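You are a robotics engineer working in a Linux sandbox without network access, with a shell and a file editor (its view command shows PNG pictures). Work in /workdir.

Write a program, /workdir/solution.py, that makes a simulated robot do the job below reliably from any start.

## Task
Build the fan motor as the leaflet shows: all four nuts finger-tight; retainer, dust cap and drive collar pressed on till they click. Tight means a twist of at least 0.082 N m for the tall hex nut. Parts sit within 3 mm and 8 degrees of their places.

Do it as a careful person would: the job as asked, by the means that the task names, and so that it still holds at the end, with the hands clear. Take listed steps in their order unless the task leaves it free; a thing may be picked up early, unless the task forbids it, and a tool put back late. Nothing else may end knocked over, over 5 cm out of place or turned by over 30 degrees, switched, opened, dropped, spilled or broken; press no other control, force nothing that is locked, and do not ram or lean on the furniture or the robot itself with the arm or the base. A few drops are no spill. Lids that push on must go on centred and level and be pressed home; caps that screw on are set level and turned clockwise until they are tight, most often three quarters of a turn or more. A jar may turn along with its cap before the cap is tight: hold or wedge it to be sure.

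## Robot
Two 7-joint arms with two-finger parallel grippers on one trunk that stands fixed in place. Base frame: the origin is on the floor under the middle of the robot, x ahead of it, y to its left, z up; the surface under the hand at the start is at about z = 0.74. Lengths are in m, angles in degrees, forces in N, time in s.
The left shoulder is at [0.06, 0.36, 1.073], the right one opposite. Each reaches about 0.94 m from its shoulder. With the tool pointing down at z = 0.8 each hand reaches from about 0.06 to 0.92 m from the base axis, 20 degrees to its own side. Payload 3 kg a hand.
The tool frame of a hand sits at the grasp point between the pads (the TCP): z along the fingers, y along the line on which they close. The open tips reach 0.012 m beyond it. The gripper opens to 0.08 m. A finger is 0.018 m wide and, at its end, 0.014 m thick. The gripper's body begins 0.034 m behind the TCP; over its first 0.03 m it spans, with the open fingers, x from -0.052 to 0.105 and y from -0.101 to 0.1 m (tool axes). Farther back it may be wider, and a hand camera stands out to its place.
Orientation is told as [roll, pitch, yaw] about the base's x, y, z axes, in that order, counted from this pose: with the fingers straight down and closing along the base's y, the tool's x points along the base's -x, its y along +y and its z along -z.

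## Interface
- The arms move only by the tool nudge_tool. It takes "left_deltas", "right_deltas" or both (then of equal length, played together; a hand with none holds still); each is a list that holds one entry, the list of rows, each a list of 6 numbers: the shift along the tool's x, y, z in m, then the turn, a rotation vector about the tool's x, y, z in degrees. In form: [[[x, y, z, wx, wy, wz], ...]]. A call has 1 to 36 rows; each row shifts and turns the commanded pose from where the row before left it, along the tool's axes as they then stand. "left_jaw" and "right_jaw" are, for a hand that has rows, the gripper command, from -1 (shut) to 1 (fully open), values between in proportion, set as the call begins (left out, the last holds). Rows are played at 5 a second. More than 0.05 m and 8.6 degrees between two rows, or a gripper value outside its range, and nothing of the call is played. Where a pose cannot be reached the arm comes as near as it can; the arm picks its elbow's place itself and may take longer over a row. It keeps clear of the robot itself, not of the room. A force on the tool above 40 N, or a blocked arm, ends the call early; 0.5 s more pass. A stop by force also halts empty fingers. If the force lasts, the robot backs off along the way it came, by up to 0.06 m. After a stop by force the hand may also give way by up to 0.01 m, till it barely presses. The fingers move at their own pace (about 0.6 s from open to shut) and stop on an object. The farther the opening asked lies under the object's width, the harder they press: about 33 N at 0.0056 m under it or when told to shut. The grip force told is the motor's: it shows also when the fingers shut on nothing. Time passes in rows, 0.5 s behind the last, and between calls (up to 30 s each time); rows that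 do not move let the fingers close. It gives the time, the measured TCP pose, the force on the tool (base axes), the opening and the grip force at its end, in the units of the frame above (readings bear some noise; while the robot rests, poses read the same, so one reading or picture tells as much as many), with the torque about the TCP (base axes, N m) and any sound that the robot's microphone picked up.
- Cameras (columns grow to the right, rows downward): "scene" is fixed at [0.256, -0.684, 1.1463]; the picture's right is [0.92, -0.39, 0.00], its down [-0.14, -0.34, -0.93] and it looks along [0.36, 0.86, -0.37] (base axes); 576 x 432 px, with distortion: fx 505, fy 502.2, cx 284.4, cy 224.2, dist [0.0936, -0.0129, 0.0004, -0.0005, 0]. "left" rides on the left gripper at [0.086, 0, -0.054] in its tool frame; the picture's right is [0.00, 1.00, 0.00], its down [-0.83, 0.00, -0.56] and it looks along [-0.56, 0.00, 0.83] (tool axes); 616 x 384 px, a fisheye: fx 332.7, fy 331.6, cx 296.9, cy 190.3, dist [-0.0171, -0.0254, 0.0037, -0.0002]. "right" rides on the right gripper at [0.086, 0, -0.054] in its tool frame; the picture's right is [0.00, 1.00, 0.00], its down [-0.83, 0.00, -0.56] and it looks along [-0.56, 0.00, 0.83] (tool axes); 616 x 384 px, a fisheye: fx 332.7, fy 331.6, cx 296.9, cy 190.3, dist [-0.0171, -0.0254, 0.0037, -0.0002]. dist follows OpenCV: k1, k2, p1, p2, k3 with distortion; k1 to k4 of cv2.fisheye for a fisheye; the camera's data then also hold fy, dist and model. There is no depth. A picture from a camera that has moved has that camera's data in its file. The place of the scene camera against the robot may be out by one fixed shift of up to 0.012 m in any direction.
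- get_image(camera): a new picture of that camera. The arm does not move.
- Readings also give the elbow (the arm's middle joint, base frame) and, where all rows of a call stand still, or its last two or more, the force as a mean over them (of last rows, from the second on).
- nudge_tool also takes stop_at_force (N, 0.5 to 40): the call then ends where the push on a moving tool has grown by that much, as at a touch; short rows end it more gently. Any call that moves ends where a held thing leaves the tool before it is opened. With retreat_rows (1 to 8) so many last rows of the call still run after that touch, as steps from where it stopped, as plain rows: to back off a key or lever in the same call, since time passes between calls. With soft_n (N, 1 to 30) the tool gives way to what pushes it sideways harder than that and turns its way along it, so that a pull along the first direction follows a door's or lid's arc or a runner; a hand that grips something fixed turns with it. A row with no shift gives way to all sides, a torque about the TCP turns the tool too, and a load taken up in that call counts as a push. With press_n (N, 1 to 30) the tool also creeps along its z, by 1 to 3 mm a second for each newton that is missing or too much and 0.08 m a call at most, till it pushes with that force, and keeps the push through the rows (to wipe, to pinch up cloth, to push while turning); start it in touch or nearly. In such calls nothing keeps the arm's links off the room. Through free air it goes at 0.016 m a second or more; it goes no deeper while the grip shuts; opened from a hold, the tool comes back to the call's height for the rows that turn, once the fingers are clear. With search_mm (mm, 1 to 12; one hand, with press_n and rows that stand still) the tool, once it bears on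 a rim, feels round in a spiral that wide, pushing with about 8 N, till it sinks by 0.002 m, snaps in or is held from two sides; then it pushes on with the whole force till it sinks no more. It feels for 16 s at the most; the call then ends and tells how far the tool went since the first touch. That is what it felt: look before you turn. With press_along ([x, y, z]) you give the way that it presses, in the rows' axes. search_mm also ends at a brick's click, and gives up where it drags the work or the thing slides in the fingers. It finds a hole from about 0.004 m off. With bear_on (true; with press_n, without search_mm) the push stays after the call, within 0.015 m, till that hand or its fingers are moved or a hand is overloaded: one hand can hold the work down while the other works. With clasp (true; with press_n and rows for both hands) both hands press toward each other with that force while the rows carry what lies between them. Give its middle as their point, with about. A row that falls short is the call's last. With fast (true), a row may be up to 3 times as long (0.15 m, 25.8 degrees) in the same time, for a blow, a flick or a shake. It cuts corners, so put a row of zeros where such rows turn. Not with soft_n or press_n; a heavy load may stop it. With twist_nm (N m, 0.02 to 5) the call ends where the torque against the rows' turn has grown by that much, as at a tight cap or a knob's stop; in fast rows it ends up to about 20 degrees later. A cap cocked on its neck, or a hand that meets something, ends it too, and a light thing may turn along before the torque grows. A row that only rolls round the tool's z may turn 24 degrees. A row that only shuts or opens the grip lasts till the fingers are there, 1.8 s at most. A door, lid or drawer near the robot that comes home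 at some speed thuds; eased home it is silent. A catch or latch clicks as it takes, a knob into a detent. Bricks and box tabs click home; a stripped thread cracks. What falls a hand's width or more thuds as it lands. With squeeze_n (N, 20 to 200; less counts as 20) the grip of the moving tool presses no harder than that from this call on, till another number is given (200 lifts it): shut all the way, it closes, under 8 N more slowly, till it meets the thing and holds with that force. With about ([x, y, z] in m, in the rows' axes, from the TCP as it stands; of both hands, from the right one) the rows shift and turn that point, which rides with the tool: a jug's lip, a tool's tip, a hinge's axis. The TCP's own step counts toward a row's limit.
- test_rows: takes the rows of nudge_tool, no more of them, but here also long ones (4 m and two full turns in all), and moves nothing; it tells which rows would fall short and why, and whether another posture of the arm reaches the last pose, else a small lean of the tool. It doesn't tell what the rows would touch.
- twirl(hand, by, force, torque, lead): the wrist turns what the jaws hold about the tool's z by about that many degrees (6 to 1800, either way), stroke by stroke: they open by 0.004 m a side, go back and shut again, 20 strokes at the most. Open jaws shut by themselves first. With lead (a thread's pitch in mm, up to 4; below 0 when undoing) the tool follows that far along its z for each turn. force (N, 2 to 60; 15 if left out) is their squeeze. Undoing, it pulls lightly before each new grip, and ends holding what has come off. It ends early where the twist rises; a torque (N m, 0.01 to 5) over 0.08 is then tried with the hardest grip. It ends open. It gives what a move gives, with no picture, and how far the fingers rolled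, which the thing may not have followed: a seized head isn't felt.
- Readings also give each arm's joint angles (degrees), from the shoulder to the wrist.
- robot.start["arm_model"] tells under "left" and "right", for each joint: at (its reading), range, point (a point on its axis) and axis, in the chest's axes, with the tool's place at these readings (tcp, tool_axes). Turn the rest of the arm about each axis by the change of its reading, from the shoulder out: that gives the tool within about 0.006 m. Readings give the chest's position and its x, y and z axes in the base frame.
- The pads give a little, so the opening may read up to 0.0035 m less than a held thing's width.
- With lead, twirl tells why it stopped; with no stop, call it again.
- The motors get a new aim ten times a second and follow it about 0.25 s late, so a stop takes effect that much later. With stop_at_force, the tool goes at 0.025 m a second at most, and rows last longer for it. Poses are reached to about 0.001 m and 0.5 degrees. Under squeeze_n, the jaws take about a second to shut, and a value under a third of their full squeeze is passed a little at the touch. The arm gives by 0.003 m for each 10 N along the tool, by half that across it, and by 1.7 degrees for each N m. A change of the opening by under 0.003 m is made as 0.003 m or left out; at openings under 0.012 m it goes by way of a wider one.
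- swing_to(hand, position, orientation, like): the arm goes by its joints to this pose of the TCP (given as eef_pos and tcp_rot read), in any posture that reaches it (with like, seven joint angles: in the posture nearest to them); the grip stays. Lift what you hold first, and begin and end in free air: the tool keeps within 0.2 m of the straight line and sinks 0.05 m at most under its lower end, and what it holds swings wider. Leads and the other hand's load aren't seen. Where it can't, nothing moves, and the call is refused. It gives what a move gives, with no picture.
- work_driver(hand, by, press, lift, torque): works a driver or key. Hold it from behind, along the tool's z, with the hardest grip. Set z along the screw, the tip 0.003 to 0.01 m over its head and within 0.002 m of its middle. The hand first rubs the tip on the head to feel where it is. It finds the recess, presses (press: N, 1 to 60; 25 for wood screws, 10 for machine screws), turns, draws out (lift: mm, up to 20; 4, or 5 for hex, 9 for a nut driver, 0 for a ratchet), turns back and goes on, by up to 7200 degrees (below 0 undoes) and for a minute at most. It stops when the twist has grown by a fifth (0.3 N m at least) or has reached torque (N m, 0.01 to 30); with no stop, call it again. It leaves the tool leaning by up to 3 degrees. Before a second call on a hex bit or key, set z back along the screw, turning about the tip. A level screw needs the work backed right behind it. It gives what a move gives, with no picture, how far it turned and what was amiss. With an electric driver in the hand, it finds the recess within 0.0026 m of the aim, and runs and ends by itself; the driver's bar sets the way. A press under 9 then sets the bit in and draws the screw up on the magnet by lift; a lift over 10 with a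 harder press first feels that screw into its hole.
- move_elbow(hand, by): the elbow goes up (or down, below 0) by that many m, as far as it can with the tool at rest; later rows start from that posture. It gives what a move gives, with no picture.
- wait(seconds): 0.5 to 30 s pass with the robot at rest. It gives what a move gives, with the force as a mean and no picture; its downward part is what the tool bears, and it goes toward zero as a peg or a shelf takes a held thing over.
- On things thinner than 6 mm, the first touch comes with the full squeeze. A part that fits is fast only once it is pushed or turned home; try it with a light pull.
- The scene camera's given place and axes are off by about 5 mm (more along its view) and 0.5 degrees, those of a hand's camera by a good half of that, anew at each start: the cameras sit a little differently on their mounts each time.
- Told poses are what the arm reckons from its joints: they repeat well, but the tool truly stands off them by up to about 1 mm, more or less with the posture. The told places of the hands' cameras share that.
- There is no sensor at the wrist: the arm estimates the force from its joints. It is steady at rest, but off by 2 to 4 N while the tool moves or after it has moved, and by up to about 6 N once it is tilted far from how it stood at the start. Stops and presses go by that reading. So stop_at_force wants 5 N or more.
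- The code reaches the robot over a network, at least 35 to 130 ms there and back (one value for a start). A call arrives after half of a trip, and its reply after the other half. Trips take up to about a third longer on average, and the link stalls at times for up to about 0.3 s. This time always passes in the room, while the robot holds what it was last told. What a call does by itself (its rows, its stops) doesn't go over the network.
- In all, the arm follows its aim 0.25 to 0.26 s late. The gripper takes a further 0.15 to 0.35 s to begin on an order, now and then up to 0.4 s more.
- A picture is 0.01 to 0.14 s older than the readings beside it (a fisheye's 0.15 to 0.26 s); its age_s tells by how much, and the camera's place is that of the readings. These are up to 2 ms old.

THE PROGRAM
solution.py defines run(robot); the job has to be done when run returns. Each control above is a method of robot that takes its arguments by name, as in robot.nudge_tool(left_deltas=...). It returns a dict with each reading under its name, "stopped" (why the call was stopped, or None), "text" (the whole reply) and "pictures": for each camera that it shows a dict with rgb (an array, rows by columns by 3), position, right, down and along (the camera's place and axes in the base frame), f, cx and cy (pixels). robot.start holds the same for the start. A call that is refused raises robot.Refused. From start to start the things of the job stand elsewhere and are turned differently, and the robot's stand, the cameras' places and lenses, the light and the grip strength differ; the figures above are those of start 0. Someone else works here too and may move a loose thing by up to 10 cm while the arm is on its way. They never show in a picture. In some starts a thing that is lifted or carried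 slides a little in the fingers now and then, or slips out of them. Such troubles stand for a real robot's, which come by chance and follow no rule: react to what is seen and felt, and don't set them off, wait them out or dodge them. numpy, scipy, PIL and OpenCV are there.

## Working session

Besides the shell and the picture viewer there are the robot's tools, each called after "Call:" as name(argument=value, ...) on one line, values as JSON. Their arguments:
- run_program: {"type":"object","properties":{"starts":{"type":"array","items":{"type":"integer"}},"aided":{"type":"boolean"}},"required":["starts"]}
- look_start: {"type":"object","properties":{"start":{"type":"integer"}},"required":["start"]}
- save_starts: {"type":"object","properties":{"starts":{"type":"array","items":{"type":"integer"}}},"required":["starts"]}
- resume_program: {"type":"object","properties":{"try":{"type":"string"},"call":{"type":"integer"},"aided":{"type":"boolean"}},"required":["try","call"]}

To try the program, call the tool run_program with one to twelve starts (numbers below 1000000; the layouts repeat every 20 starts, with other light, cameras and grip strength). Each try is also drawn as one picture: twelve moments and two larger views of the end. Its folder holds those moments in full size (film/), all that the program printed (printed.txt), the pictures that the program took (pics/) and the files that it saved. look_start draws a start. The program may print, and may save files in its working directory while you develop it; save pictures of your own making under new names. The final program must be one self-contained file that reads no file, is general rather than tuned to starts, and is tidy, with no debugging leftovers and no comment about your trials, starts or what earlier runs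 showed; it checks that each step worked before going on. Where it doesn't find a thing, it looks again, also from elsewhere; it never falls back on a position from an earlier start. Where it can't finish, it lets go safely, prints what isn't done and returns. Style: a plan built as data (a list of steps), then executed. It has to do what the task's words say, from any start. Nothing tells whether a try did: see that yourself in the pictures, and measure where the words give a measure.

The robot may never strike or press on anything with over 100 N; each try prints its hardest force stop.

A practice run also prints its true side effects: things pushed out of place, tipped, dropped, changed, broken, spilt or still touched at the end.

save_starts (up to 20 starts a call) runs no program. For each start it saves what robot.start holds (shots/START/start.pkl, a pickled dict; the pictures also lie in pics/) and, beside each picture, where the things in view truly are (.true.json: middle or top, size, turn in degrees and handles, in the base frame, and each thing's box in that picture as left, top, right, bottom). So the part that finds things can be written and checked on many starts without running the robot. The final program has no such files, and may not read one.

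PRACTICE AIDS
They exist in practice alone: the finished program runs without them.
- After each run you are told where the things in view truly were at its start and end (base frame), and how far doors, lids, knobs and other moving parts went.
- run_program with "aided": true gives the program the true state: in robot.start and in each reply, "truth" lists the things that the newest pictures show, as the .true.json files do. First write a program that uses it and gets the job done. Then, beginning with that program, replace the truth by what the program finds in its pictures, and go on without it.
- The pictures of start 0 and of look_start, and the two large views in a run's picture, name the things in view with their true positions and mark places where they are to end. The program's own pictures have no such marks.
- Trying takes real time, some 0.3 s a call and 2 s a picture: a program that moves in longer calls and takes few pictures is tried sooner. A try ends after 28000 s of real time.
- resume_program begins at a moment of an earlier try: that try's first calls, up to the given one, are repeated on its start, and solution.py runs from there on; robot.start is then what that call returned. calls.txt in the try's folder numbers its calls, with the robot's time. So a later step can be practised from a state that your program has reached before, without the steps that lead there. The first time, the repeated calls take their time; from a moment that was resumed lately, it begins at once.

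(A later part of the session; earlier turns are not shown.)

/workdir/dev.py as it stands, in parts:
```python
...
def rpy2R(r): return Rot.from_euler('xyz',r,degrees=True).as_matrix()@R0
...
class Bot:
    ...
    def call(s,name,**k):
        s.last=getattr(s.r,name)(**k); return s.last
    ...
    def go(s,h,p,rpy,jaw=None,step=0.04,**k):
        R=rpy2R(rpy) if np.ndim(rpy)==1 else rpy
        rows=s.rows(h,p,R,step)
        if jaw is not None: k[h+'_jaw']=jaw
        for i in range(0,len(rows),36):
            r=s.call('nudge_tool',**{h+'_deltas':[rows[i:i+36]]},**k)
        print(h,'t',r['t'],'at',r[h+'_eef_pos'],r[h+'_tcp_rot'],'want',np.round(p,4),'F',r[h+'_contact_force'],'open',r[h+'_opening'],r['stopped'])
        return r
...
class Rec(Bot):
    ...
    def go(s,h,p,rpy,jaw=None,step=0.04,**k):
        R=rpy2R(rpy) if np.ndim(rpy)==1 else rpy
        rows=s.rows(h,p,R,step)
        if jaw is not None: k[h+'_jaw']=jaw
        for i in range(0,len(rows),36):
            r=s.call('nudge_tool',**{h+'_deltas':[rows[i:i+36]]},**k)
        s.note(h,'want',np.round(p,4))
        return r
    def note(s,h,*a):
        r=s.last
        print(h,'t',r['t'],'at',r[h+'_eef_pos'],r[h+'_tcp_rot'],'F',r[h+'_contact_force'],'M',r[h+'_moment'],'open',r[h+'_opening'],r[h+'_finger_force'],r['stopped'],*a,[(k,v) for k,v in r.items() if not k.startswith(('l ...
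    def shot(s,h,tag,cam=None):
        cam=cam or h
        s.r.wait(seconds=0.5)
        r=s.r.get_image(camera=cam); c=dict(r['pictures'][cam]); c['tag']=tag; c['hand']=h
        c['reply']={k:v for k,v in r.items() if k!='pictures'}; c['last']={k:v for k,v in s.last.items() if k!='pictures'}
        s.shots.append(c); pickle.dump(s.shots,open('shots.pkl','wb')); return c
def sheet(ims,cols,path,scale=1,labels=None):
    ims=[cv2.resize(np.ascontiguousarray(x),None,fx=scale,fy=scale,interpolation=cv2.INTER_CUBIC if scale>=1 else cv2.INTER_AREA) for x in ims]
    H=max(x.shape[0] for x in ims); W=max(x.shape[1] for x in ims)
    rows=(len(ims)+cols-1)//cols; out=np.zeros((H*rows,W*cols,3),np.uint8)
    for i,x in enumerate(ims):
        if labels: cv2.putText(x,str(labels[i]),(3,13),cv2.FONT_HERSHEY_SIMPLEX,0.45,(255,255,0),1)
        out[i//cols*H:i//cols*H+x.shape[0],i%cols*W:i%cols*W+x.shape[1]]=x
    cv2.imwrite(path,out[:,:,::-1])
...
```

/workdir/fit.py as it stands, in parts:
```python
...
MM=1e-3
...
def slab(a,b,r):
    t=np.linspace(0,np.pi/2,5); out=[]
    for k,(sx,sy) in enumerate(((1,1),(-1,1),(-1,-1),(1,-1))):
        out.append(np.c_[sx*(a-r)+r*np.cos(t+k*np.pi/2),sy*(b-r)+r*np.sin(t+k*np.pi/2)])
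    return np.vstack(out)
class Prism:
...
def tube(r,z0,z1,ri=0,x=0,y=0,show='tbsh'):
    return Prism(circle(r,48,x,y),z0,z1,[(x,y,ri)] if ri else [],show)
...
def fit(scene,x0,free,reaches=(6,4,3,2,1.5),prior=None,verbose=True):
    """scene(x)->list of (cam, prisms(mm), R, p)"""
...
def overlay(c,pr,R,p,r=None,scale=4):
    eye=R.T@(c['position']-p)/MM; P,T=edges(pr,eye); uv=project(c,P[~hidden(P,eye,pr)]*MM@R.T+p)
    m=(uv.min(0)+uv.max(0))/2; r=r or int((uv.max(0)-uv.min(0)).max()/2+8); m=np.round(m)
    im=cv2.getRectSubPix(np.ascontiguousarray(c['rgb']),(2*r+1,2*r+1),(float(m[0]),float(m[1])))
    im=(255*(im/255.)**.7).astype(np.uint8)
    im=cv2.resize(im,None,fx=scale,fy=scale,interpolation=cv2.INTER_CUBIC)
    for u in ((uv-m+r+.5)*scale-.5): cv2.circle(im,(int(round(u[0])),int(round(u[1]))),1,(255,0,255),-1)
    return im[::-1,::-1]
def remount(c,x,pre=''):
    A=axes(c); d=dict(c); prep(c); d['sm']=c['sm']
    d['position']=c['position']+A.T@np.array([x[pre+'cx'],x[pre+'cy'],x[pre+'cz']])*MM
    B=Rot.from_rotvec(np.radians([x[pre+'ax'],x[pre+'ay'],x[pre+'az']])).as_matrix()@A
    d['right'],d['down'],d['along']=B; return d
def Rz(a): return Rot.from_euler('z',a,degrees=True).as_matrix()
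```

```bash
cd /workdir; cat > m1.py <<'EOF'
from fit import *
S=pickle.load(open('runs/004_start0/shots.pkl','rb'))
def base(x):
    pr=[Prism(slab(x['a'],x['b'],x['cr']),0,x['t'],[(0,x['hy'],x['hr']),(0,-x['hy'],x['hr'])],'th'),
        tube(x['ro'],x['t'],x['rh'],x['ri'],show='th'),tube(x['ri'],x['t'],x['ph'],x['pr'],show='h')]
    for sx in(-1,1):
        for sy in(-1,1):
            pr+=[tube(x['postr'],x['t'],x['posth'],x=sx*x['s'],y=sy*x['s'],show='ts'),tube(x['sr'],x['posth'],x['sh'],x=sx*x['s'],y=sy*x['s'],show='s')]
    return pr
x=dict(X=635,Y=100.4,Z=746.5,yaw=0,a=29,b=58,cr=5,t=4,hy=47,hr=3,ro=14.5,ri=12,rh=8,ph=5,pr=7.5,postr=5,posth=20,s=23,sr=2.5,sh=72,cx=0,cy=0,cz=0,ax=0,ay=0,az=0)
V=S[:13]
def scene(x): return [(remount(c,x),base(x),Rz(x['yaw']),np.array([x['X'],x['Y'],x['Z']])*MM) for c in V]
if __name__=='__main__':
    x=fit(scene,x,['X','Y','Z','yaw','cx','cy','cz','ax','ay','az'],(10,8,6,4),prior=dict(ax=.2,ay=.2,az=.2))
    x=fit(scene,x,[k for k in x if k not in('t','sh')],(4,3,2,2,1.5,1.5))
    pickle.dump(x,open('x.pkl','wb'))
    sc=scene(x); sheet([overlay(*sc[i],r=110,scale=4) for i in(0,2,3,12)],2,'v/a.png')
EOF
time python3 m1.py
```

```text
med [0.79, 0.72, 0.59, 0.66, 0.86, 0.7, 0.74, 0.6, 0.63, 0.94, 0.74, 0.64, 1.06]
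{'X': 636.57, 'Y': 101.34, 'Z': 750.01, 'yaw': -0.2, 'cx': 0.2, 'cy': 0.6, 'cz': 1.02, 'ax': 0.68, 'ay': -0.04, 'az': -0.08}
med [0.29, 0.24, 0.29, 0.26, 0.28, 0.35, 0.27, 0.29, 0.27, 0.22, 0.29, 0.23, 0.37]
{'X': 636.54, 'Y': 101.31, 'Z': 749.05, 'yaw': -0.15, 'a': 29.29, 'b': 58.31, 'cr': 6.57, 'hy': 47.15, 'hr': 3.08, 'ro': 13.88, 'ri': 11.94, 'rh': 7.6, 'ph': 6.76, 'pr': 7.72, 'postr': 5.78, 'posth': 22.55, 's': 23.09, 'sr': 2.35, 'cx': 0.27, 'cy': 1.1, 'cz': 0.69, 'ax': 0.44, 'ay': -0.02, 'az': -0.05}
real	0m8.172s
user	0m8.756s
sys	0m0.140s
```

View /workdir/v/a.png

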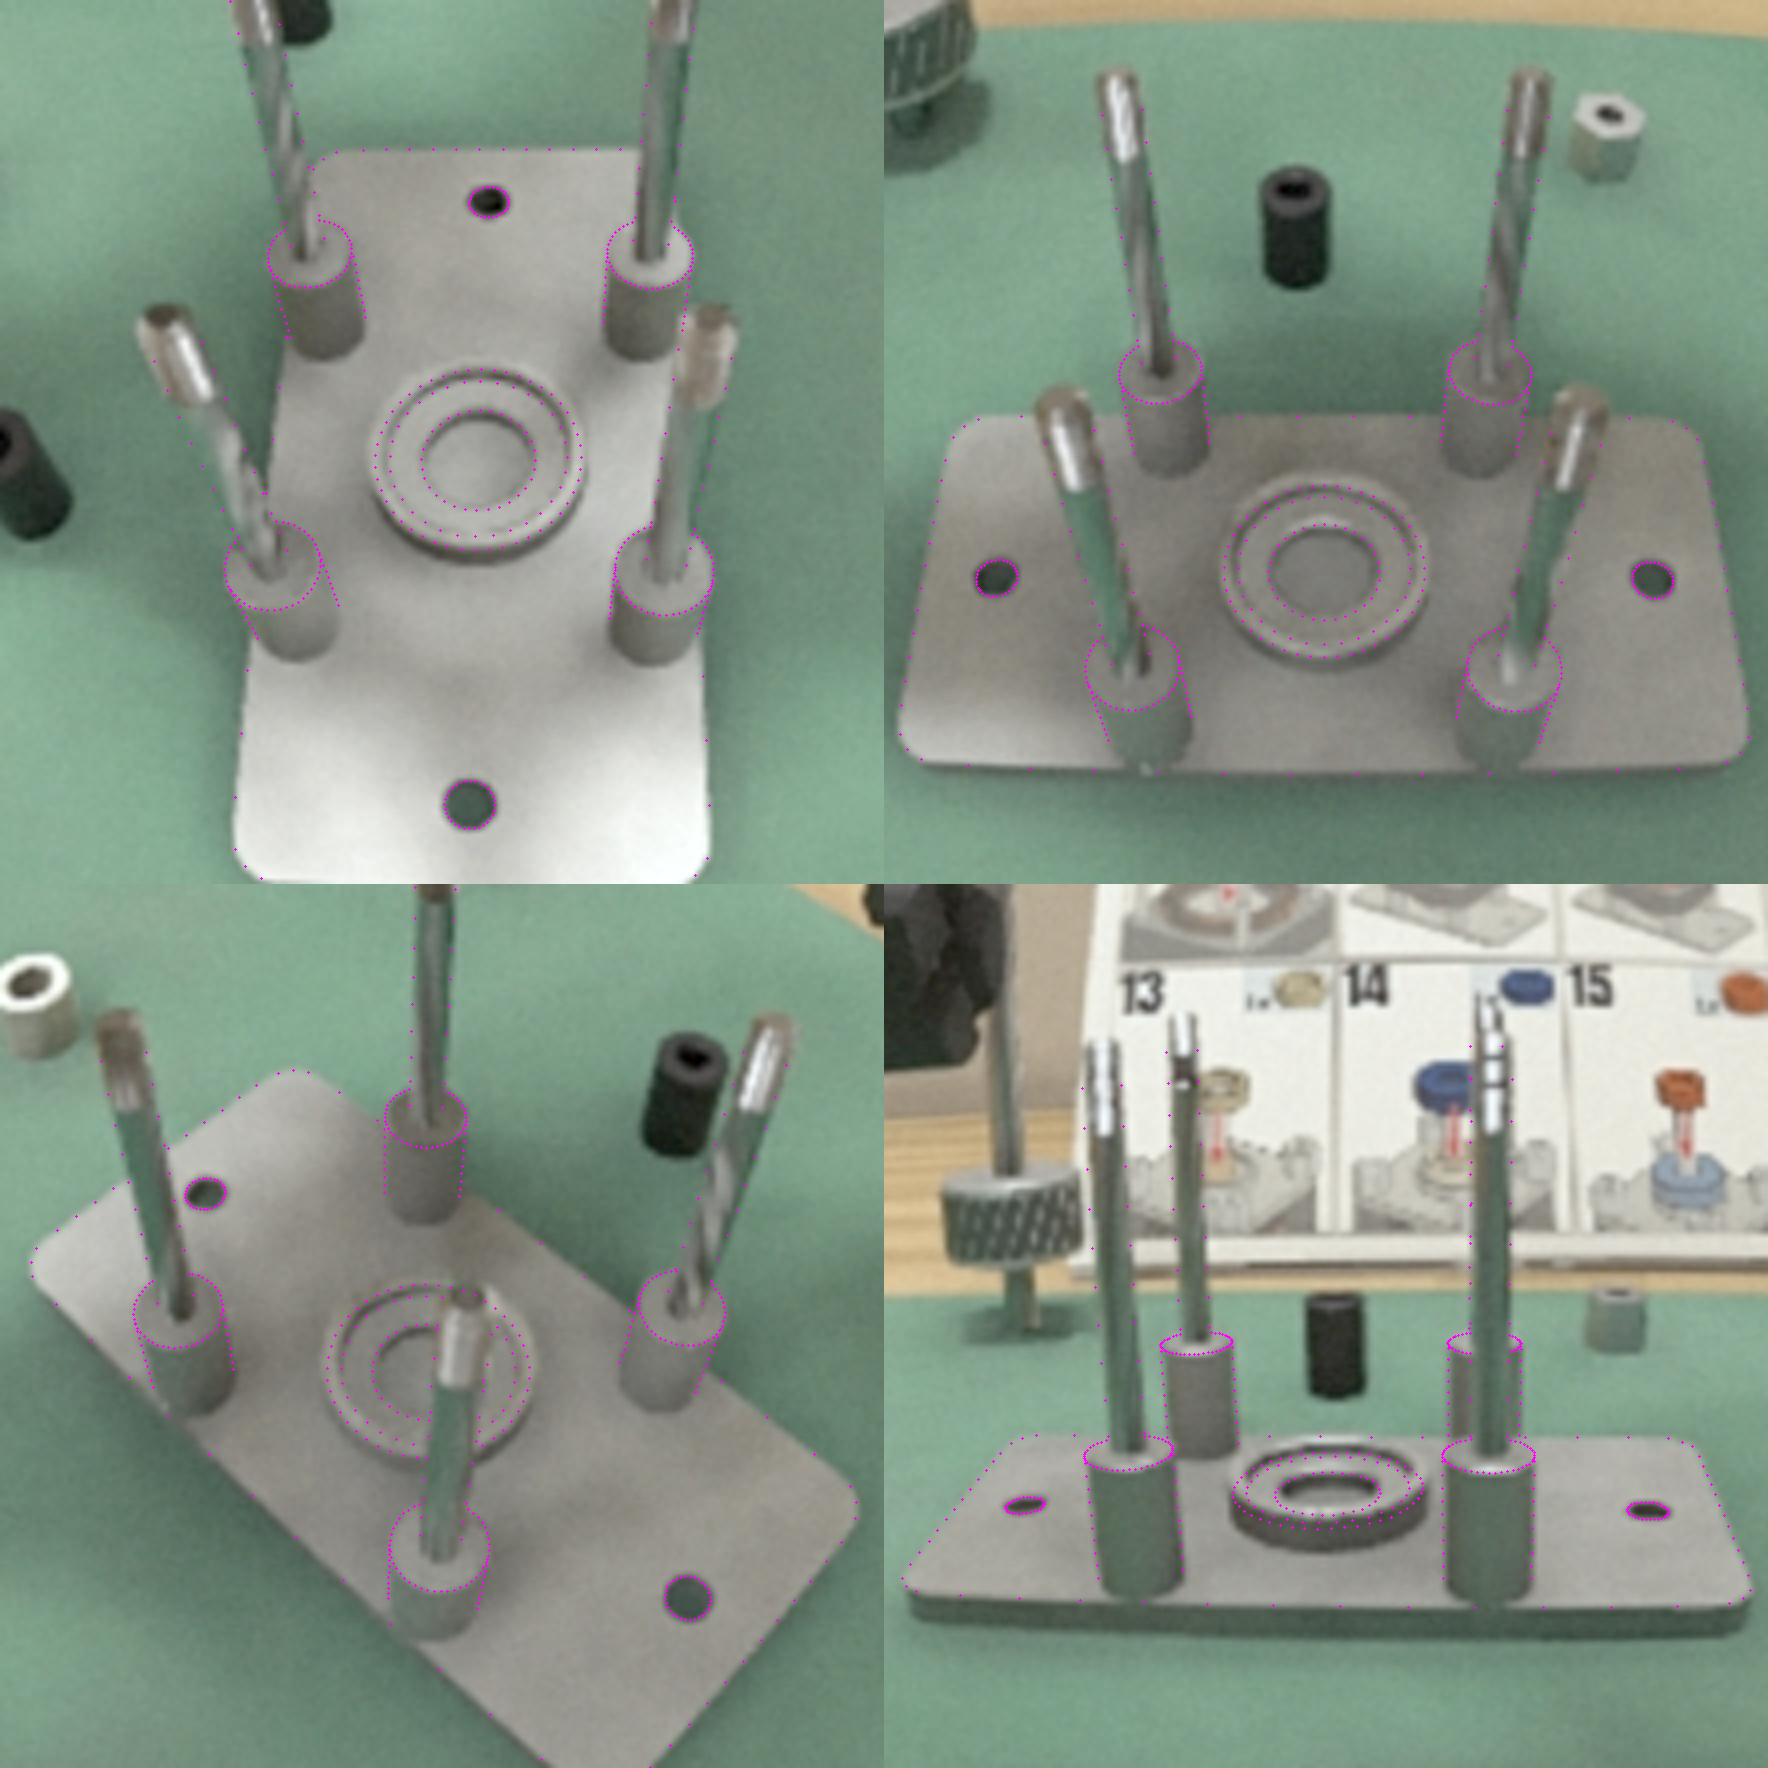

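```bash
cd /workdir; python3 - <<'EOF'
import re
s=open('dev.py').read()
s=s.replace("        s.r.wait(seconds=0.5)\n","        s.before=s.last; s.call('wait',seconds=0.5)\n").replace("c['hand']=h\n","c['hand']=h; c['before']={k:v for k,v in s.before.items() if k!='pictures'}\n")
open('dev.py','w').write(s)
EOF
python3 -c "
from dev import *
np.set_printoptions(precision=4,suppress=True,linewidth=200)
sz={}
for i in range(20):
    d=pickle.load(open(f'shots/{i}/start.pkl','rb'))
    if i<8: print(i,*[d['pictures'][h]['position']-d[h+'_eef_pos'] for h in('left','right')],[d['pictures'][h]['f'] for h in('left','right')],d['pictures']['left']['cx'],d['pictures']['left']['rgb'].shape)
    for t in json.load(open(f'shots/{i}/pics/000_scene.true.json'))['things']: sz.setdefault(t['name'],set()).add(tuple(t['size']))
print(sz)
"
cat > solution.py <<'EOF'
import sys,os
sys.path.insert(0,'/workdir')
from dev import *
def run(robot):
    b=Rec(robot)
    h='right'
    b.go('left',[0.5,0.3,1.05],[0,0,0])
    b.go(h,[0.52,-0.02,0.92],[0,0,0],jaw=-0.65)
    b.go('left',[0.52,0.20,0.96],[-30,0,-90][::-1] and rpy2R([0,-35,-90]))
    b.shot('left','side')
    b.go(h,[0.52,-0.02,0.92],[0,0,90]); b.shot('left','back')
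    b.go(h,[0.52,-0.02,0.92],[0,0,45]); b.shot('left','diag')
    b.go('left',[0.45,0.5,1.05],[0,0,0])
    for yaw in (0,90,45):
        b.go(h,[0.637,0.1004,0.87],[0,0,yaw],jaw=-1); b.shot(h,f'base{yaw}')
        b.go(h,[0.637,0.1004,0.80],[0,0,yaw])
        r=b.go(h,[0.637,0.1004,0.765],[0,0,yaw],step=0.002,stop_at_force=6); b.shot(h,f'down{yaw}'); b.note(h)
        if yaw==0: print(r['text']); b.shot(h,'scene','scene')
        b.go(h,[0.637,0.1004,0.87],[0,0,yaw])
    b.go(h,[0.56,-0.08,0.87],[0,0,0])
    b.go(h,[0.56,-0.08,0.775],[0,0,0])
    r=b.go(h,[0.56,-0.08,0.75],[0,0,0],step=0.002,stop_at_force=6); b.shot(h,f'mat'); b.note(h)
    b.go(h,[0.56,-0.08,0.87],[0,0,0])
EOF
```

```text
0 [-0.0865  0.0001  0.0551] [-0.0867  0.001   0.0543] [332.7, 332.7] 296.9 (384, 616, 3)
1 [-0.0861 -0.0001  0.0548] [-0.0867 -0.0007  0.0543] [332.7, 332.7] 296.9 (384, 616, 3)
2 [-0.0863 -0.0002  0.0549] [-0.0869 -0.0003  0.0544] [332.7, 332.7] 296.9 (384, 616, 3)
3 [-0.0863 -0.0005  0.055 ] [-0.0869  0.0004  0.0543] [332.7, 332.7] 296.9 (384, 616, 3)
4 [-0.0859 -0.0002  0.0546] [-0.0861 -0.0005  0.054 ] [332.7, 332.7] 296.9 (384, 616, 3)
5 [-0.0863 -0.0005  0.0546] [-0.0871  0.      0.0543] [332.7, 332.7] 296.9 (384, 616, 3)
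6 [-0.0862  0.0001  0.0549] [-0.0866 -0.0008  0.0546] [332.7, 332.7] 296.9 (384, 616, 3)
7 [-0.0859  0.0002  0.0546] [-0.0856 -0.0001  0.0544] [332.7, 332.7] 296.9 (384, 616, 3)
{'bronze bush': {(0.014, 0.014, 0.014)}, 'felt ring': {(0.023, 0.023, 0.009)}, 'wound stator': {(0.058, 0.058, 0.034)}, 'motor rotor': {(0.033, 0.033, 0.107)}, 'thrust washer': {(0.019, 0.019, 0.004)}, 'shaft spacer': {(0.014, 0.014, 0.014)}, 'front end bell': {(0.058, 0.058, 0.012)}, 'stud sleeve': {(0.012, 0.012, 0.019)}, 'bush retainer': {(0.03, 0.03, 0.01)}, 'tall hex nut': {(0.012, 0.014, 0.012)}}
```

Call:
run_program(starts=[0])

```text
start 0: the program ran to its end; ended at 60 s after 44 calls; force stops 0; side effects: none; picture: runs/005_start0/film.png
truly, at the start (base frame, m): bronze bush middle [0.531, 0.106, 0.755], turned -109.0 degrees; felt ring middle [0.57, 0.469, 0.752], turned 71.0 degrees; bronze bush middle [0.652, -0.132, 0.755], turned -32.0 degrees; felt ring middle [0.536, 0.0, 0.752], turned -35.0 degrees; wound stator middle [0.479, 0.18, 0.765], turned 153.0 degrees; motor rotor middle [0.742, 0.182, 0.801], turned 45.0 degrees; thrust washer middle [0.497, 0.4, 0.757], turned -90.0 degrees; shaft spacer middle [0.642, 0.199, 0.755], turned -176.0 degrees; front end bell middle [0.627, -0.05, 0.762], turned -90.0 degrees; stud sleeve middle [0.673, 0.007, 0.757], turned -103.0 degrees; stud sleeve middle [0.428, 0.006, 0.757], turned -77.0 degrees; stud sleeve middle [0.567, -0.216, 0.757], turned 98.0 degrees; stud sleeve middle [0.702, 0.105, 0.757], turned -39.0 degrees; bush retainer middle [0.585, 0.312, 0.753], turned 135.0 degrees; tall hex nut middle [0.599, -0.249, 0.754], turned -146.0 degrees; tall hex nut middle [0.533, -0.19, 0.754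], turned 160.0 degrees
truly, at the end (base frame, m): bronze bush middle [0.531, 0.106, 0.755], turned -109.0 degrees; felt ring middle [0.57, 0.469, 0.752], turned 71.0 degrees; bronze bush middle [0.652, -0.132, 0.755], turned -32.0 degrees; felt ring middle [0.536, 0.0, 0.752], turned -35.0 degrees; wound stator middle [0.479, 0.18, 0.765], turned 153.0 degrees; motor rotor middle [0.742, 0.182, 0.801], turned 45.0 degrees; thrust washer middle [0.497, 0.4, 0.757], turned -90.0 degrees; shaft spacer middle [0.642, 0.199, 0.755], turned -176.0 degrees; front end bell middle [0.627, -0.05, 0.762], turned -90.0 degrees; stud sleeve middle [0.673, 0.007, 0.757], turned -103.0 degrees; stud sleeve middle [0.428, 0.006, 0.757], turned -77.0 degrees; stud sleeve middle [0.567, -0.216, 0.757], turned 98.0 degrees; stud sleeve middle [0.702, 0.105, 0.757], turned -39.0 degrees; bush retainer middle [0.585, 0.312, 0.753], turned 135.0 degrees; tall hex nut middle [0.599, -0.249, 0.754], turned -146.0 degrees; tall hex nut middle [0.533, -0.19, 0.754], turned 160.0 degrees
t: 26.2
left_eef_pos: [0.4501, 0.5005, 1.0511]
left_tcp_rot: [0.0, 0.2, -0.1]
left_contact_force: [-1.1, -2.0, -1.3]
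left_moment: [0.23, -0.19, -0.28]
left_opening: 0.0801
left_finger_force: 0.0
left_joint angles: [-11.8, -21.9, -7.7, 144.5, -3.5, 57.5, -17.1]
left_elbow: [0.017, 0.3621, 1.3969]
right_eef_pos: [0.6373, 0.1006, 0.7716]
right_tcp_rot: [0.0, 0.2, 0.0]
right_contact_force: [1.0, -1.3, 0.5]
right_moment: [0.18, 0.22, 0.04]
right_opening: 0.0
right_finger_force: 23.0
right_joint angles: [34.3, 57.5, 5.8, 74.7, -6.3, 48.3, 41.7]
right_elbow: [0.3118, -0.1779, 1.1741]
right joints allow a turn about the tool's z of: [90.0, -270.0]
chest position: [-0.0001, 0.0001, 1.073]
chest axes: [[1.0, 0.0, 0.0], [0.0, 1.0, 0.0], [0.0, 0.0, 1.0]]
stopped in row 17 (right hand): the force on the tool changed by as much as was asked; the commanded pose now lies on the row's line, as far along as the tool got
```

```bash
cd /workdir; tail -n +7 runs/005_start0/log.txt | cut -c1-200; python3 -c "
from dev import *
S=pickle.load(open('runs/005_start0/shots.pkl','rb'))
print([c['tag'] for c in S])
sheet([S[i]['rgb'][::-1,::-1] for i in (0,1,2,4,7,9)],3,'v/b.png',1)
"
```

```text
right t 19.8 at [0.6366, 0.0996, 0.8701] [-0.2, 0.4, -0.3] F [0.9, -2.5, 1.2] M [0.2, 0.11, 0.16] open 0.0 23.0 None want [0.637  0.1004 0.87  ] []
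right t 22.1 at [0.6372, 0.1011, 0.8007] [-0.1, -0.3, 0.0] F [1.1, -1.6, 1.0] M [0.13, 0.23, 0.04] open 0.0 22.8 None want [0.637  0.1004 0.8   ] []
right t 26.2 at [0.6373, 0.1006, 0.7716] [0.0, 0.2, 0.0] F [1.0, -1.3, 0.5] M [0.18, 0.22, 0.04] open 0.0 23.0 stopped in row 17 (right hand): the force on the tool changed by as much as was asked; th
right t 27.4 at [0.6373, 0.1006, 0.7717] [0.0, 0.2, 0.0] F [0.8, -1.4, 0.5] M [0.18, 0.22, 0.02] open 0.0 23.3 None []
right t 30.1 at [0.6374, 0.0998, 0.8698] [0.2, 0.0, 0.0] F [1.4, -1.5, 0.4] M [0.15, 0.28, 0.02] open 0.0 22.8 None want [0.637  0.1004 0.87  ] []
right t 33.1 at [0.6368, 0.1007, 0.8697] [-0.2, 0.1, 90.1] F [1.0, -2.0, -0.2] M [0.16, 0.12, 0.09] open 0.0 22.6 None want [0.637  0.1004 0.87  ] []
right t 35.5 at [0.637, 0.1009, 0.8003] [0.2, -0.2, 90.3] F [1.9, -1.6, 0.2] M [0.1, 0.19, 0.13] open 0.0 22.5 None want [0.637  0.1004 0.8   ] []
right t 39.3 at [0.637, 0.1008, 0.7717] [-0.1, 0.0, 89.9] F [0.2, -2.2, 2.1] M [0.25, 0.17, 0.07] open 0.0 23.0 stopped in row 16 (right hand): the force on the tool changed by as much as was asked; t
right t 40.5 at [0.637, 0.1008, 0.7717] [-0.1, 0.0, 89.9] F [0.0, -2.2, 2.1] M [0.24, 0.18, 0.08] open 0.0 22.6 None []
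right t 42.1 at [0.6364, 0.1006, 0.8705] [-0.1, -0.1, 89.9] F [0.8, -2.3, 1.1] M [0.36, 0.19, 0.03] open 0.0 23.5 None want [0.637  0.1004 0.87  ] []
right t 43.9 at [0.6374, 0.0996, 0.8685] [0.0, 0.3, 45.1] F [0.7, -2.1, 0.4] M [0.15, 0.21, 0.11] open 0.0 22.4 None want [0.637  0.1004 0.87  ] []
right t 46.4 at [0.6364, 0.1007, 0.8006] [0.2, -0.1, 44.8] F [0.1, -2.6, -0.7] M [0.22, 0.15, 0.1] open 0.0 22.9 None want [0.637  0.1004 0.8   ] []
right t 48.8 at [0.6372, 0.1005, 0.7898] [0.2, -0.1, 44.8] F [1.1, -0.7, 1.0] M [0.09, 0.22, 0.18] open 0.0 22.8 stopped in row 8 (right hand): the force on the tool changed by as much as was asked; t
right t 49.9 at [0.6373, 0.1005, 0.7898] [0.2, -0.1, 44.8] F [1.3, -0.7, 0.8] M [0.08, 0.25, 0.17] open 0.0 22.5 None []
right t 51.5 at [0.6367, 0.1007, 0.8699] [0.0, 0.2, 45.3] F [0.5, -1.1, -0.4] M [0.17, 0.2, 0.09] open 0.0 23.0 None want [0.637  0.1004 0.87  ] []
right t 53.3 at [0.5591, -0.0793, 0.87] [-0.1, -0.3, -0.1] F [0.2, -0.4, 0.7] M [0.19, 0.05, -0.03] open 0.0 23.0 None want [ 0.56 -0.08  0.87] []
right t 54.7 at [0.56, -0.0799, 0.7745] [-0.1, 0.4, -0.1] F [1.5, -2.7, -0.4] M [0.44, 0.3, 0.22] open 0.0 23.0 None want [ 0.56  -0.08   0.775] []
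right t 57.2 at [0.5601, -0.0795, 0.7601] [-0.3, -0.1, -0.1] F [2.0, -1.5, 0.8] M [0.08, 0.3, 0.18] open 0.0 22.8 stopped in row 9 (right hand): the force on the tool changed by as much as was asked; 
right t 58.4 at [0.5601, -0.0795, 0.7601] [-0.3, -0.1, -0.1] F [1.9, -1.5, 0.9] M [0.08, 0.31, 0.17] open 0.0 23.0 None []
right t 59.8 at [0.5593, -0.0818, 0.87] [0.2, -0.3, -0.1] F [1.7, -1.8, 0.5] M [0.27, 0.2, 0.05] open 0.0 22.6 None want [ 0.56 -0.08  0.87] []
['side', 'back', 'diag', 'base0', 'down0', 'scene', 'base90', 'down90', 'base45', 'down45', 'mat']
```

View /workdir/v/b.png

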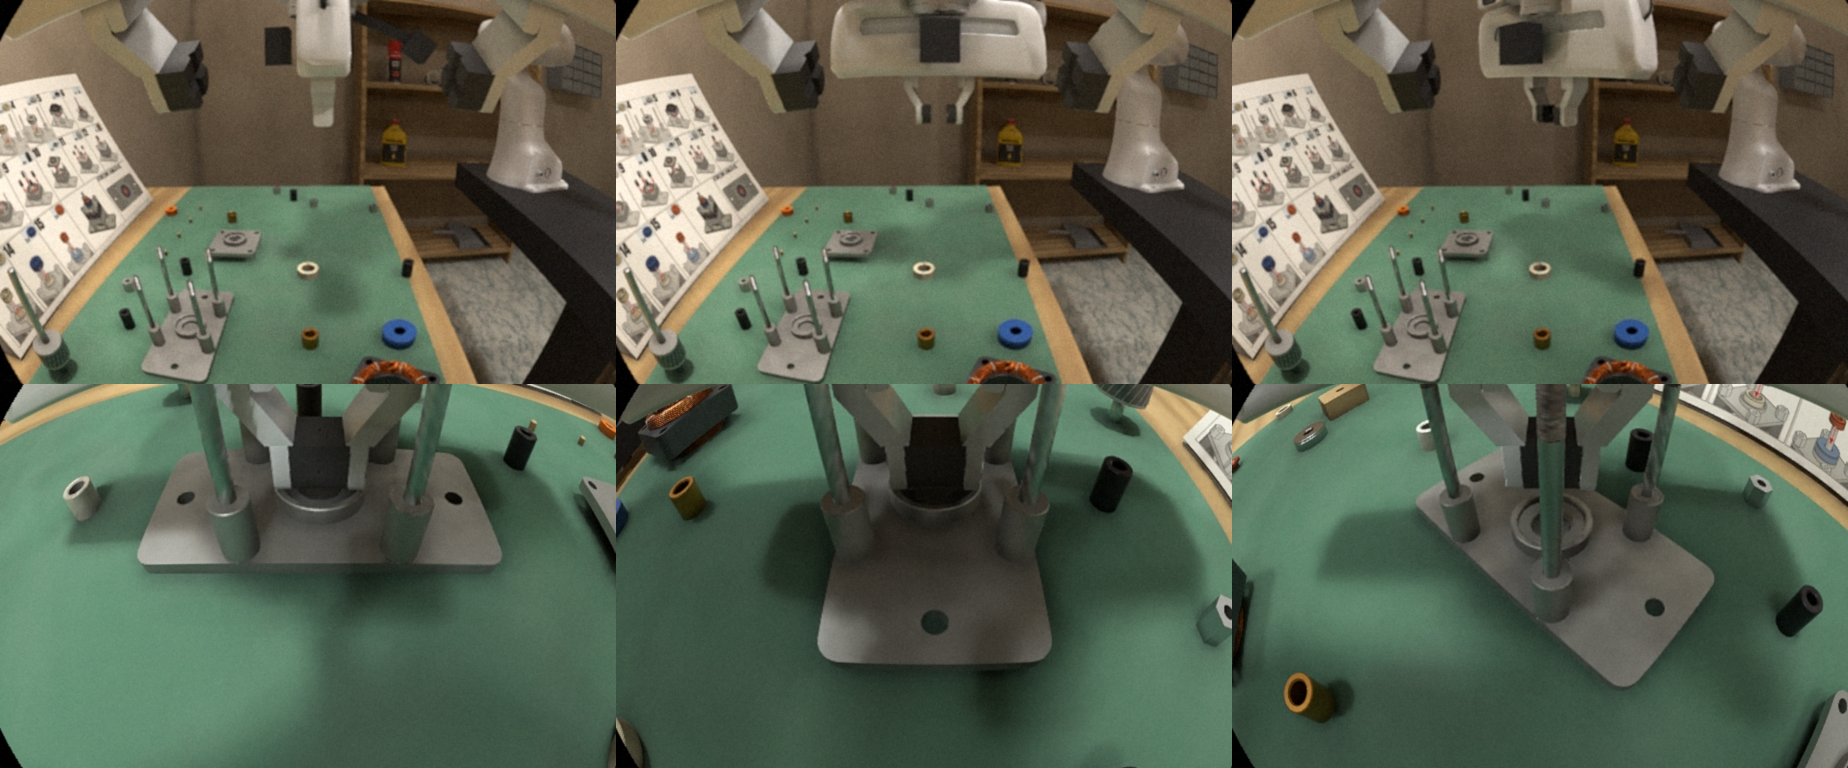

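```bash
cd /workdir; cat >> dev.py <<'EOF'
class Cmd(Rec):
    def __init__(s,robot):
        super().__init__(robot); s.cmd={h:Bot.pose(s,h) for h in('left','right')}
    def pose(s,h): return s.cmd[h]
    def go(s,h,p,rpy,jaw=None,step=0.04,**k):
        r=super().go(h,p,rpy,jaw,step,**k)
        s.cmd[h]=Bot.pose(s,h) if r['stopped'] else (np.array(p,float),rpy2R(rpy) if np.ndim(rpy)==1 else rpy)
        return r
    def note(s,h,*a):
        r=s.last
        print(h[0],r['t'],np.round(np.array(r[h+'_eef_pos'])*1000,1).tolist(),r[h+'_tcp_rot'],'F',r[h+'_contact_force'],'Mz',r[h+'_moment'][2],'o',r[h+'_opening'],r[h+'_finger_force'],(r['stopped'] or '')[:60],*a,[(k,v) for k,v in r.items() if not k.startswith(('left_','right_','chest')) and k not in('t','text','stopped','truth','pictures') and 'joints allow' not in k] or '',file=s.log,flush=True)
EOF
cat > solution.py <<'EOF'
import sys,os
sys.path.insert(0,'/workdir')
from dev import *
def run(robot):
    b=Cmd(robot)
    h='right'
    b.go('left',[0.45,0.5,1.05],[0,0,0])
    p=np.array([0.637,0.1004,0.87])
    b.go(h,p,[0,0,0],jaw=-1)
    for d in [(0,0,0)]*2+[(.3,0,0)]*5+[(-.3,0,0)]*5+[(0,.3,0)]*4+[(0,-.3,0)]*4+[(0,0,-5)]*4+[(0,0,-20)]*2:
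        p=p+np.array(d)/1000; b.go(h,p,[0,0,0])
    b.call('wait',seconds=1); b.note(h)
    b.go(h,[0.637,0.1004,0.774],[0,0,0],step=0.003)
    b.go(h,[0.647,0.1004,0.774],[0,0,0],step=0.001,stop_at_force=5)
    b.go(h,[0.627,0.1004,0.774],[0,0,0],step=0.001,stop_at_force=5)
    b.go(h,[0.637,0.1004,0.78],[0,0,0])
    b.go(h,[0.647,0.1004,0.78],[0,0,0],step=0.001,stop_at_force=5)
    b.go(h,[0.627,0.1004,0.78],[0,0,0],step=0.001,stop_at_force=5)
    b.go(h,[0.637,0.1004,0.78],[0,0,0])
    b.go(h,[0.637,0.1004,0.87],[0,0,0]); b.shot(h,'after')
EOF
```

```text
(no output)
```

Call:
run_program(starts=[0])

```text
start 0: the program ran to its end; ended at 52 s after 39 calls; force stops 0; side effects: none; picture: runs/006_start0/film.png
truly, at the start (base frame, m): bronze bush middle [0.531, 0.106, 0.755], turned -109.0 degrees; felt ring middle [0.57, 0.469, 0.752], turned 71.0 degrees; bronze bush middle [0.652, -0.132, 0.755], turned -32.0 degrees; felt ring middle [0.536, 0.0, 0.752], turned -35.0 degrees; wound stator middle [0.479, 0.18, 0.765], turned 153.0 degrees; motor rotor middle [0.742, 0.182, 0.801], turned 45.0 degrees; thrust washer middle [0.497, 0.4, 0.757], turned -90.0 degrees; shaft spacer middle [0.642, 0.199, 0.755], turned -176.0 degrees; front end bell middle [0.627, -0.05, 0.762], turned -90.0 degrees; stud sleeve middle [0.673, 0.007, 0.757], turned -103.0 degrees; stud sleeve middle [0.428, 0.006, 0.757], turned -77.0 degrees; stud sleeve middle [0.567, -0.216, 0.757], turned 98.0 degrees; stud sleeve middle [0.702, 0.105, 0.757], turned -39.0 degrees; bush retainer middle [0.585, 0.312, 0.753], turned 135.0 degrees; tall hex nut middle [0.599, -0.249, 0.754], turned -146.0 degrees; tall hex nut middle [0.533, -0.19, 0.754],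 turned 160.0 degrees
truly, at the end (base frame, m): bronze bush middle [0.531, 0.106, 0.755], turned -109.0 degrees; felt ring middle [0.57, 0.469, 0.752], turned 71.0 degrees; bronze bush middle [0.652, -0.132, 0.755], turned -32.0 degrees; felt ring middle [0.536, 0.0, 0.752], turned -35.0 degrees; wound stator middle [0.479, 0.18, 0.765], turned 153.0 degrees; motor rotor middle [0.742, 0.182, 0.801], turned 45.0 degrees; thrust washer middle [0.497, 0.4, 0.757], turned -90.0 degrees; shaft spacer middle [0.642, 0.199, 0.755], turned -176.0 degrees; front end bell middle [0.627, -0.05, 0.762], turned -90.0 degrees; stud sleeve middle [0.673, 0.007, 0.757], turned -103.0 degrees; stud sleeve middle [0.428, 0.006, 0.757], turned -77.0 degrees; stud sleeve middle [0.567, -0.216, 0.757], turned 98.0 degrees; stud sleeve middle [0.702, 0.105, 0.757], turned -39.0 degrees; bush retainer middle [0.585, 0.312, 0.753], turned 135.0 degrees; tall hex nut middle [0.599, -0.249, 0.754], turned -146.0 degrees; tall hex nut middle [0.533, -0.19, 0.754], turned 160.0 degrees
```

```bash
cd /workdir; cat runs/006_start0/log.txt | sed 's/Mz.*o 0.0 [0-9.]*//'; python3 -c "
from dev import *
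np.set_printoptions(precision=4,suppress=True,linewidth=200)
S=pickle.load(open('runs/005_start0/shots.pkl','rb'))
for c in S[3:]:
    if c['tag']=='scene': continue
    h='right'; r=c['last']; R=rpy2R(r[h+'_tcp_rot']); p=np.array(r[h+'_eef_pos'])
    print(c['tag'],np.array(c['before'][h+'_eef_pos'])-p,(c['position']-p-R@[0.086,0,-0.054]),R.T@c['along'],R.T@c['right'])
"
```

```text
l 2.8 [450.8, 499.1, 1050.4] [0.0, 0.0, 0.0] F [-3.5, 0.5, -1.5] Mz -0.08 o 0.0801 0.0  want [0.45 0.5  1.05] 
r 5.2 [636.3, 100.5, 869.8] [-0.3, 0.0, -0.1] F [1.3, -2.4, 0.0]   want [0.637  0.1004 0.87  ] 
r 6.1 [636.3, 100.1, 869.4] [-0.1, -0.1, -0.1] F [0.5, -1.9, 0.5]   want [0.637  0.1004 0.87  ] 
r 6.9 [636.3, 100.1, 869.5] [-0.1, -0.1, -0.1] F [0.4, -1.9, 0.5]   want [0.637  0.1004 0.87  ] 
r 7.8 [636.3, 100.0, 869.4] [-0.1, -0.1, -0.1] F [0.4, -1.8, 0.3]   want [0.6373 0.1004 0.87  ] 
r 8.6 [637.3, 99.9, 869.4] [-0.1, -0.1, -0.1] F [1.4, -1.2, 1.5]   want [0.6376 0.1004 0.87  ] 
r 9.5 [637.2, 99.9, 869.3] [-0.1, -0.1, -0.1] F [1.3, -1.2, 1.5]   want [0.6379 0.1004 0.87  ] 
r 10.3 [637.2, 99.9, 869.4] [-0.1, -0.1, -0.1] F [1.4, -1.3, 1.5]   want [0.6382 0.1004 0.87  ] 
r 11.2 [637.9, 100.3, 869.6] [-0.1, -0.1, -0.1] F [0.5, -0.9, 0.7]   want [0.6385 0.1004 0.87  ] 
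r 12.0 [638.0, 100.4, 869.8] [-0.1, -0.1, -0.1] F [0.8, -1.5, 0.5]   want [0.6382 0.1004 0.87  ] 
r 12.9 [638.0, 100.4, 869.7] [-0.1, -0.1, -0.1] F [0.9, -1.6, 0.6]   want [0.6379 0.1004 0.87  ] 
r 13.7 [637.2, 100.7, 869.9] [-0.1, -0.1, -0.1] F [2.3, -2.1, -0.8]   want [0.6376 0.1004 0.87  ] 
r 14.6 [637.2, 100.7, 869.9] [-0.1, -0.1, -0.1] F [2.3, -2.0, -0.8]   want [0.6373 0.1004 0.87  ] 
r 15.4 [636.6, 99.9, 869.7] [-0.1, -0.1, -0.1] F [-0.2, -1.0, 0.8]   want [0.637  0.1004 0.87  ] 
r 16.3 [636.6, 100.0, 869.8] [-0.1, -0.1, -0.1] F [-0.2, -0.9, 0.8]   want [0.637  0.1007 0.87  ] 
r 17.1 [636.3, 101.2, 869.8] [-0.1, -0.1, -0.1] F [1.4, -2.0, 1.4]   want [0.637 0.101 0.87 ] 
r 18.0 [636.3, 101.2, 869.8] [-0.1, -0.1, -0.1] F [1.4, -2.0, 1.4]   want [0.637  0.1013 0.87  ] 
r 18.8 [636.3, 101.2, 869.8] [-0.1, -0.1, -0.1] F [1.5, -2.1, 1.3]   want [0.637  0.1016 0.87  ] 
r 19.7 [636.3, 101.2, 869.8] [-0.1, -0.1, -0.1] F [1.5, -2.0, 1.3]   want [0.637  0.1013 0.87  ] 
r 20.5 [636.3, 101.2, 869.8] [-0.1, -0.1, -0.1] F [1.5, -2.1, 1.4]   want [0.637 0.101 0.87 ] 
r 21.4 [636.3, 101.2, 869.8] [-0.1, -0.1, -0.1] F [1.5, -2.0, 1.3]   want [0.637  0.1007 0.87  ] 
r 22.2 [636.8, 99.8, 869.8] [-0.1, -0.1, -0.1] F [-0.2, -1.3, 2.2]   want [0.637  0.1004 0.87  ] 
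r 23.1 [636.8, 99.8, 865.1] [-0.1, -0.1, -0.1] F [0.6, -2.4, 2.1]   want [0.637  0.1004 0.865 ] 
r 23.9 [636.5, 99.9, 859.6] [-0.2, 0.0, -0.1] F [0.5, -1.5, 2.1]   want [0.637  0.1004 0.86  ] 
r 24.8 [636.8, 99.9, 854.9] [-0.1, -0.1, -0.1] F [0.8, -1.1, 1.3]   want [0.637  0.1004 0.855 ] 
r 25.6 [637.1, 100.2, 850.0] [-0.1, -0.1, -0.1] F [0.7, -1.8, 2.3]   want [0.637  0.1004 0.85  ] 
r 26.5 [636.8, 100.8, 830.3] [-0.1, -0.1, -0.1] F [1.8, -1.8, 1.6]   want [0.637  0.1004 0.83  ] 
r 27.3 [636.7, 100.2, 809.7] [-0.1, -0.1, -0.1] F [1.2, -1.5, 1.4]   want [0.637  0.1004 0.81  ] 
r 29.0 [636.6, 100.0, 809.4] [-0.1, -0.1, -0.1] F [1.4, -1.8, 1.4]   
r 32.0 [636.9, 100.0, 773.4] [-0.1, 0.0, -0.1] F [2.3, -1.1, 2.0]   want [0.637  0.1004 0.774 ] 
r 35.3 [646.6, 100.1, 774.2] [-0.1, -0.1, -0.1] F [-1.1, -0.8, 1.0]  stopped in row 11 (right hand): the force on the tool change want [0.647  0.1004 0.774 ] [('stopped in row 11 (right hand)', "the force on the tool changed by as much as was asked; the commanded pose now lies on the row's line, as far along as the tool got")]
r 40.0 [626.7, 99.7, 774.4] [0.2, 0.0, 0.2] F [1.8, -1.3, 0.2]   want [0.627  0.1004 0.774 ] 
r 40.8 [636.0, 100.4, 780.1] [0.2, -0.1, 0.2] F [1.4, -0.9, -0.4]   want [0.637  0.1004 0.78  ] 
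r 43.6 [645.9, 100.2, 779.4] [0.2, -0.1, 0.2] F [-1.1, -2.0, 1.2]   want [0.647  0.1004 0.78  ] 
r 48.5 [625.8, 99.8, 780.2] [0.2, -0.1, 0.2] F [2.5, -1.0, 0.4]   want [0.627  0.1004 0.78  ] 
r 49.3 [635.3, 100.5, 780.0] [0.2, -0.1, 0.2] F [0.1, -0.3, -0.1]   want [0.637  0.1004 0.78  ] 
r 50.6 [635.5, 99.7, 870.0] [0.2, -0.1, 0.2] F [0.7, -0.7, 0.5]   want [0.637  0.1004 0.87  ] 
base0 [ 0.0004 -0.0004  0.0007] [-0.0006  0.0008  0.0003] [-0.5632  0.0003  0.8264] [-0.0001  1.     -0.0004]
down0 [ 0.      0.     -0.0001] [-0.0006  0.0009  0.0003] [-0.5625  0.0002  0.8268] [-0.0004  1.     -0.0005]
base90 [ 0.0001 -0.0001 -0.0003] [-0.0003  0.0008  0.0004] [-0.5628  0.0003  0.8266] [0.0008 1.     0.0002]
down90 [0. 0. 0.] [-0.0004  0.0005  0.0003] [-0.5632  0.0002  0.8263] [0.0005 1.     0.0001]
base45 [-0.0001 -0.0003 -0.0005] [-0.0007  0.0008  0.0003] [-0.5633 -0.0003  0.8262] [-0.0006  1.     -0.0002]
down45 [-0.0001  0.      0.    ] [-0.0006  0.001   0.0004] [-0.5631 -0.0002  0.8264] [-0.0001  1.      0.0003]
mat [0. 0. 0.] [-0.0005  0.0009  0.0008] [-0.5627  0.0009  0.8267] [ 0.0001  1.     -0.0009]
```

```bash
cd /workdir; cat > m2.py <<'EOF'
from fit import *
import m1
x=pickle.load(open('x.pkl','rb')); x.update(t=4.7,Z=748.4,rh=11.7,ro=15,ri=12.5,ph=7.5,posth=23.3,sh=75)
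for run,i in (('005',3),('006',0)):
    c=pickle.load(open(f'runs/{run}_start0/shots.pkl','rb'))[i]
    m1.V=[c]; y=fit(m1.scene,x,['X','Y','yaw'],(20,15,10,8,6,4,2,2))
    cv2.imwrite(f'v/{run}.png',overlay(*m1.scene(y)[0],r=110,scale=3)[:,:,::-1])
EOF
python3 m2.py
```

```text
med [0.33]
{'X': 636.42, 'Y': 101.23, 'yaw': -0.2}
med [0.3]
{'X': 634.62, 'Y': 100.42, 'yaw': -0.29}
```

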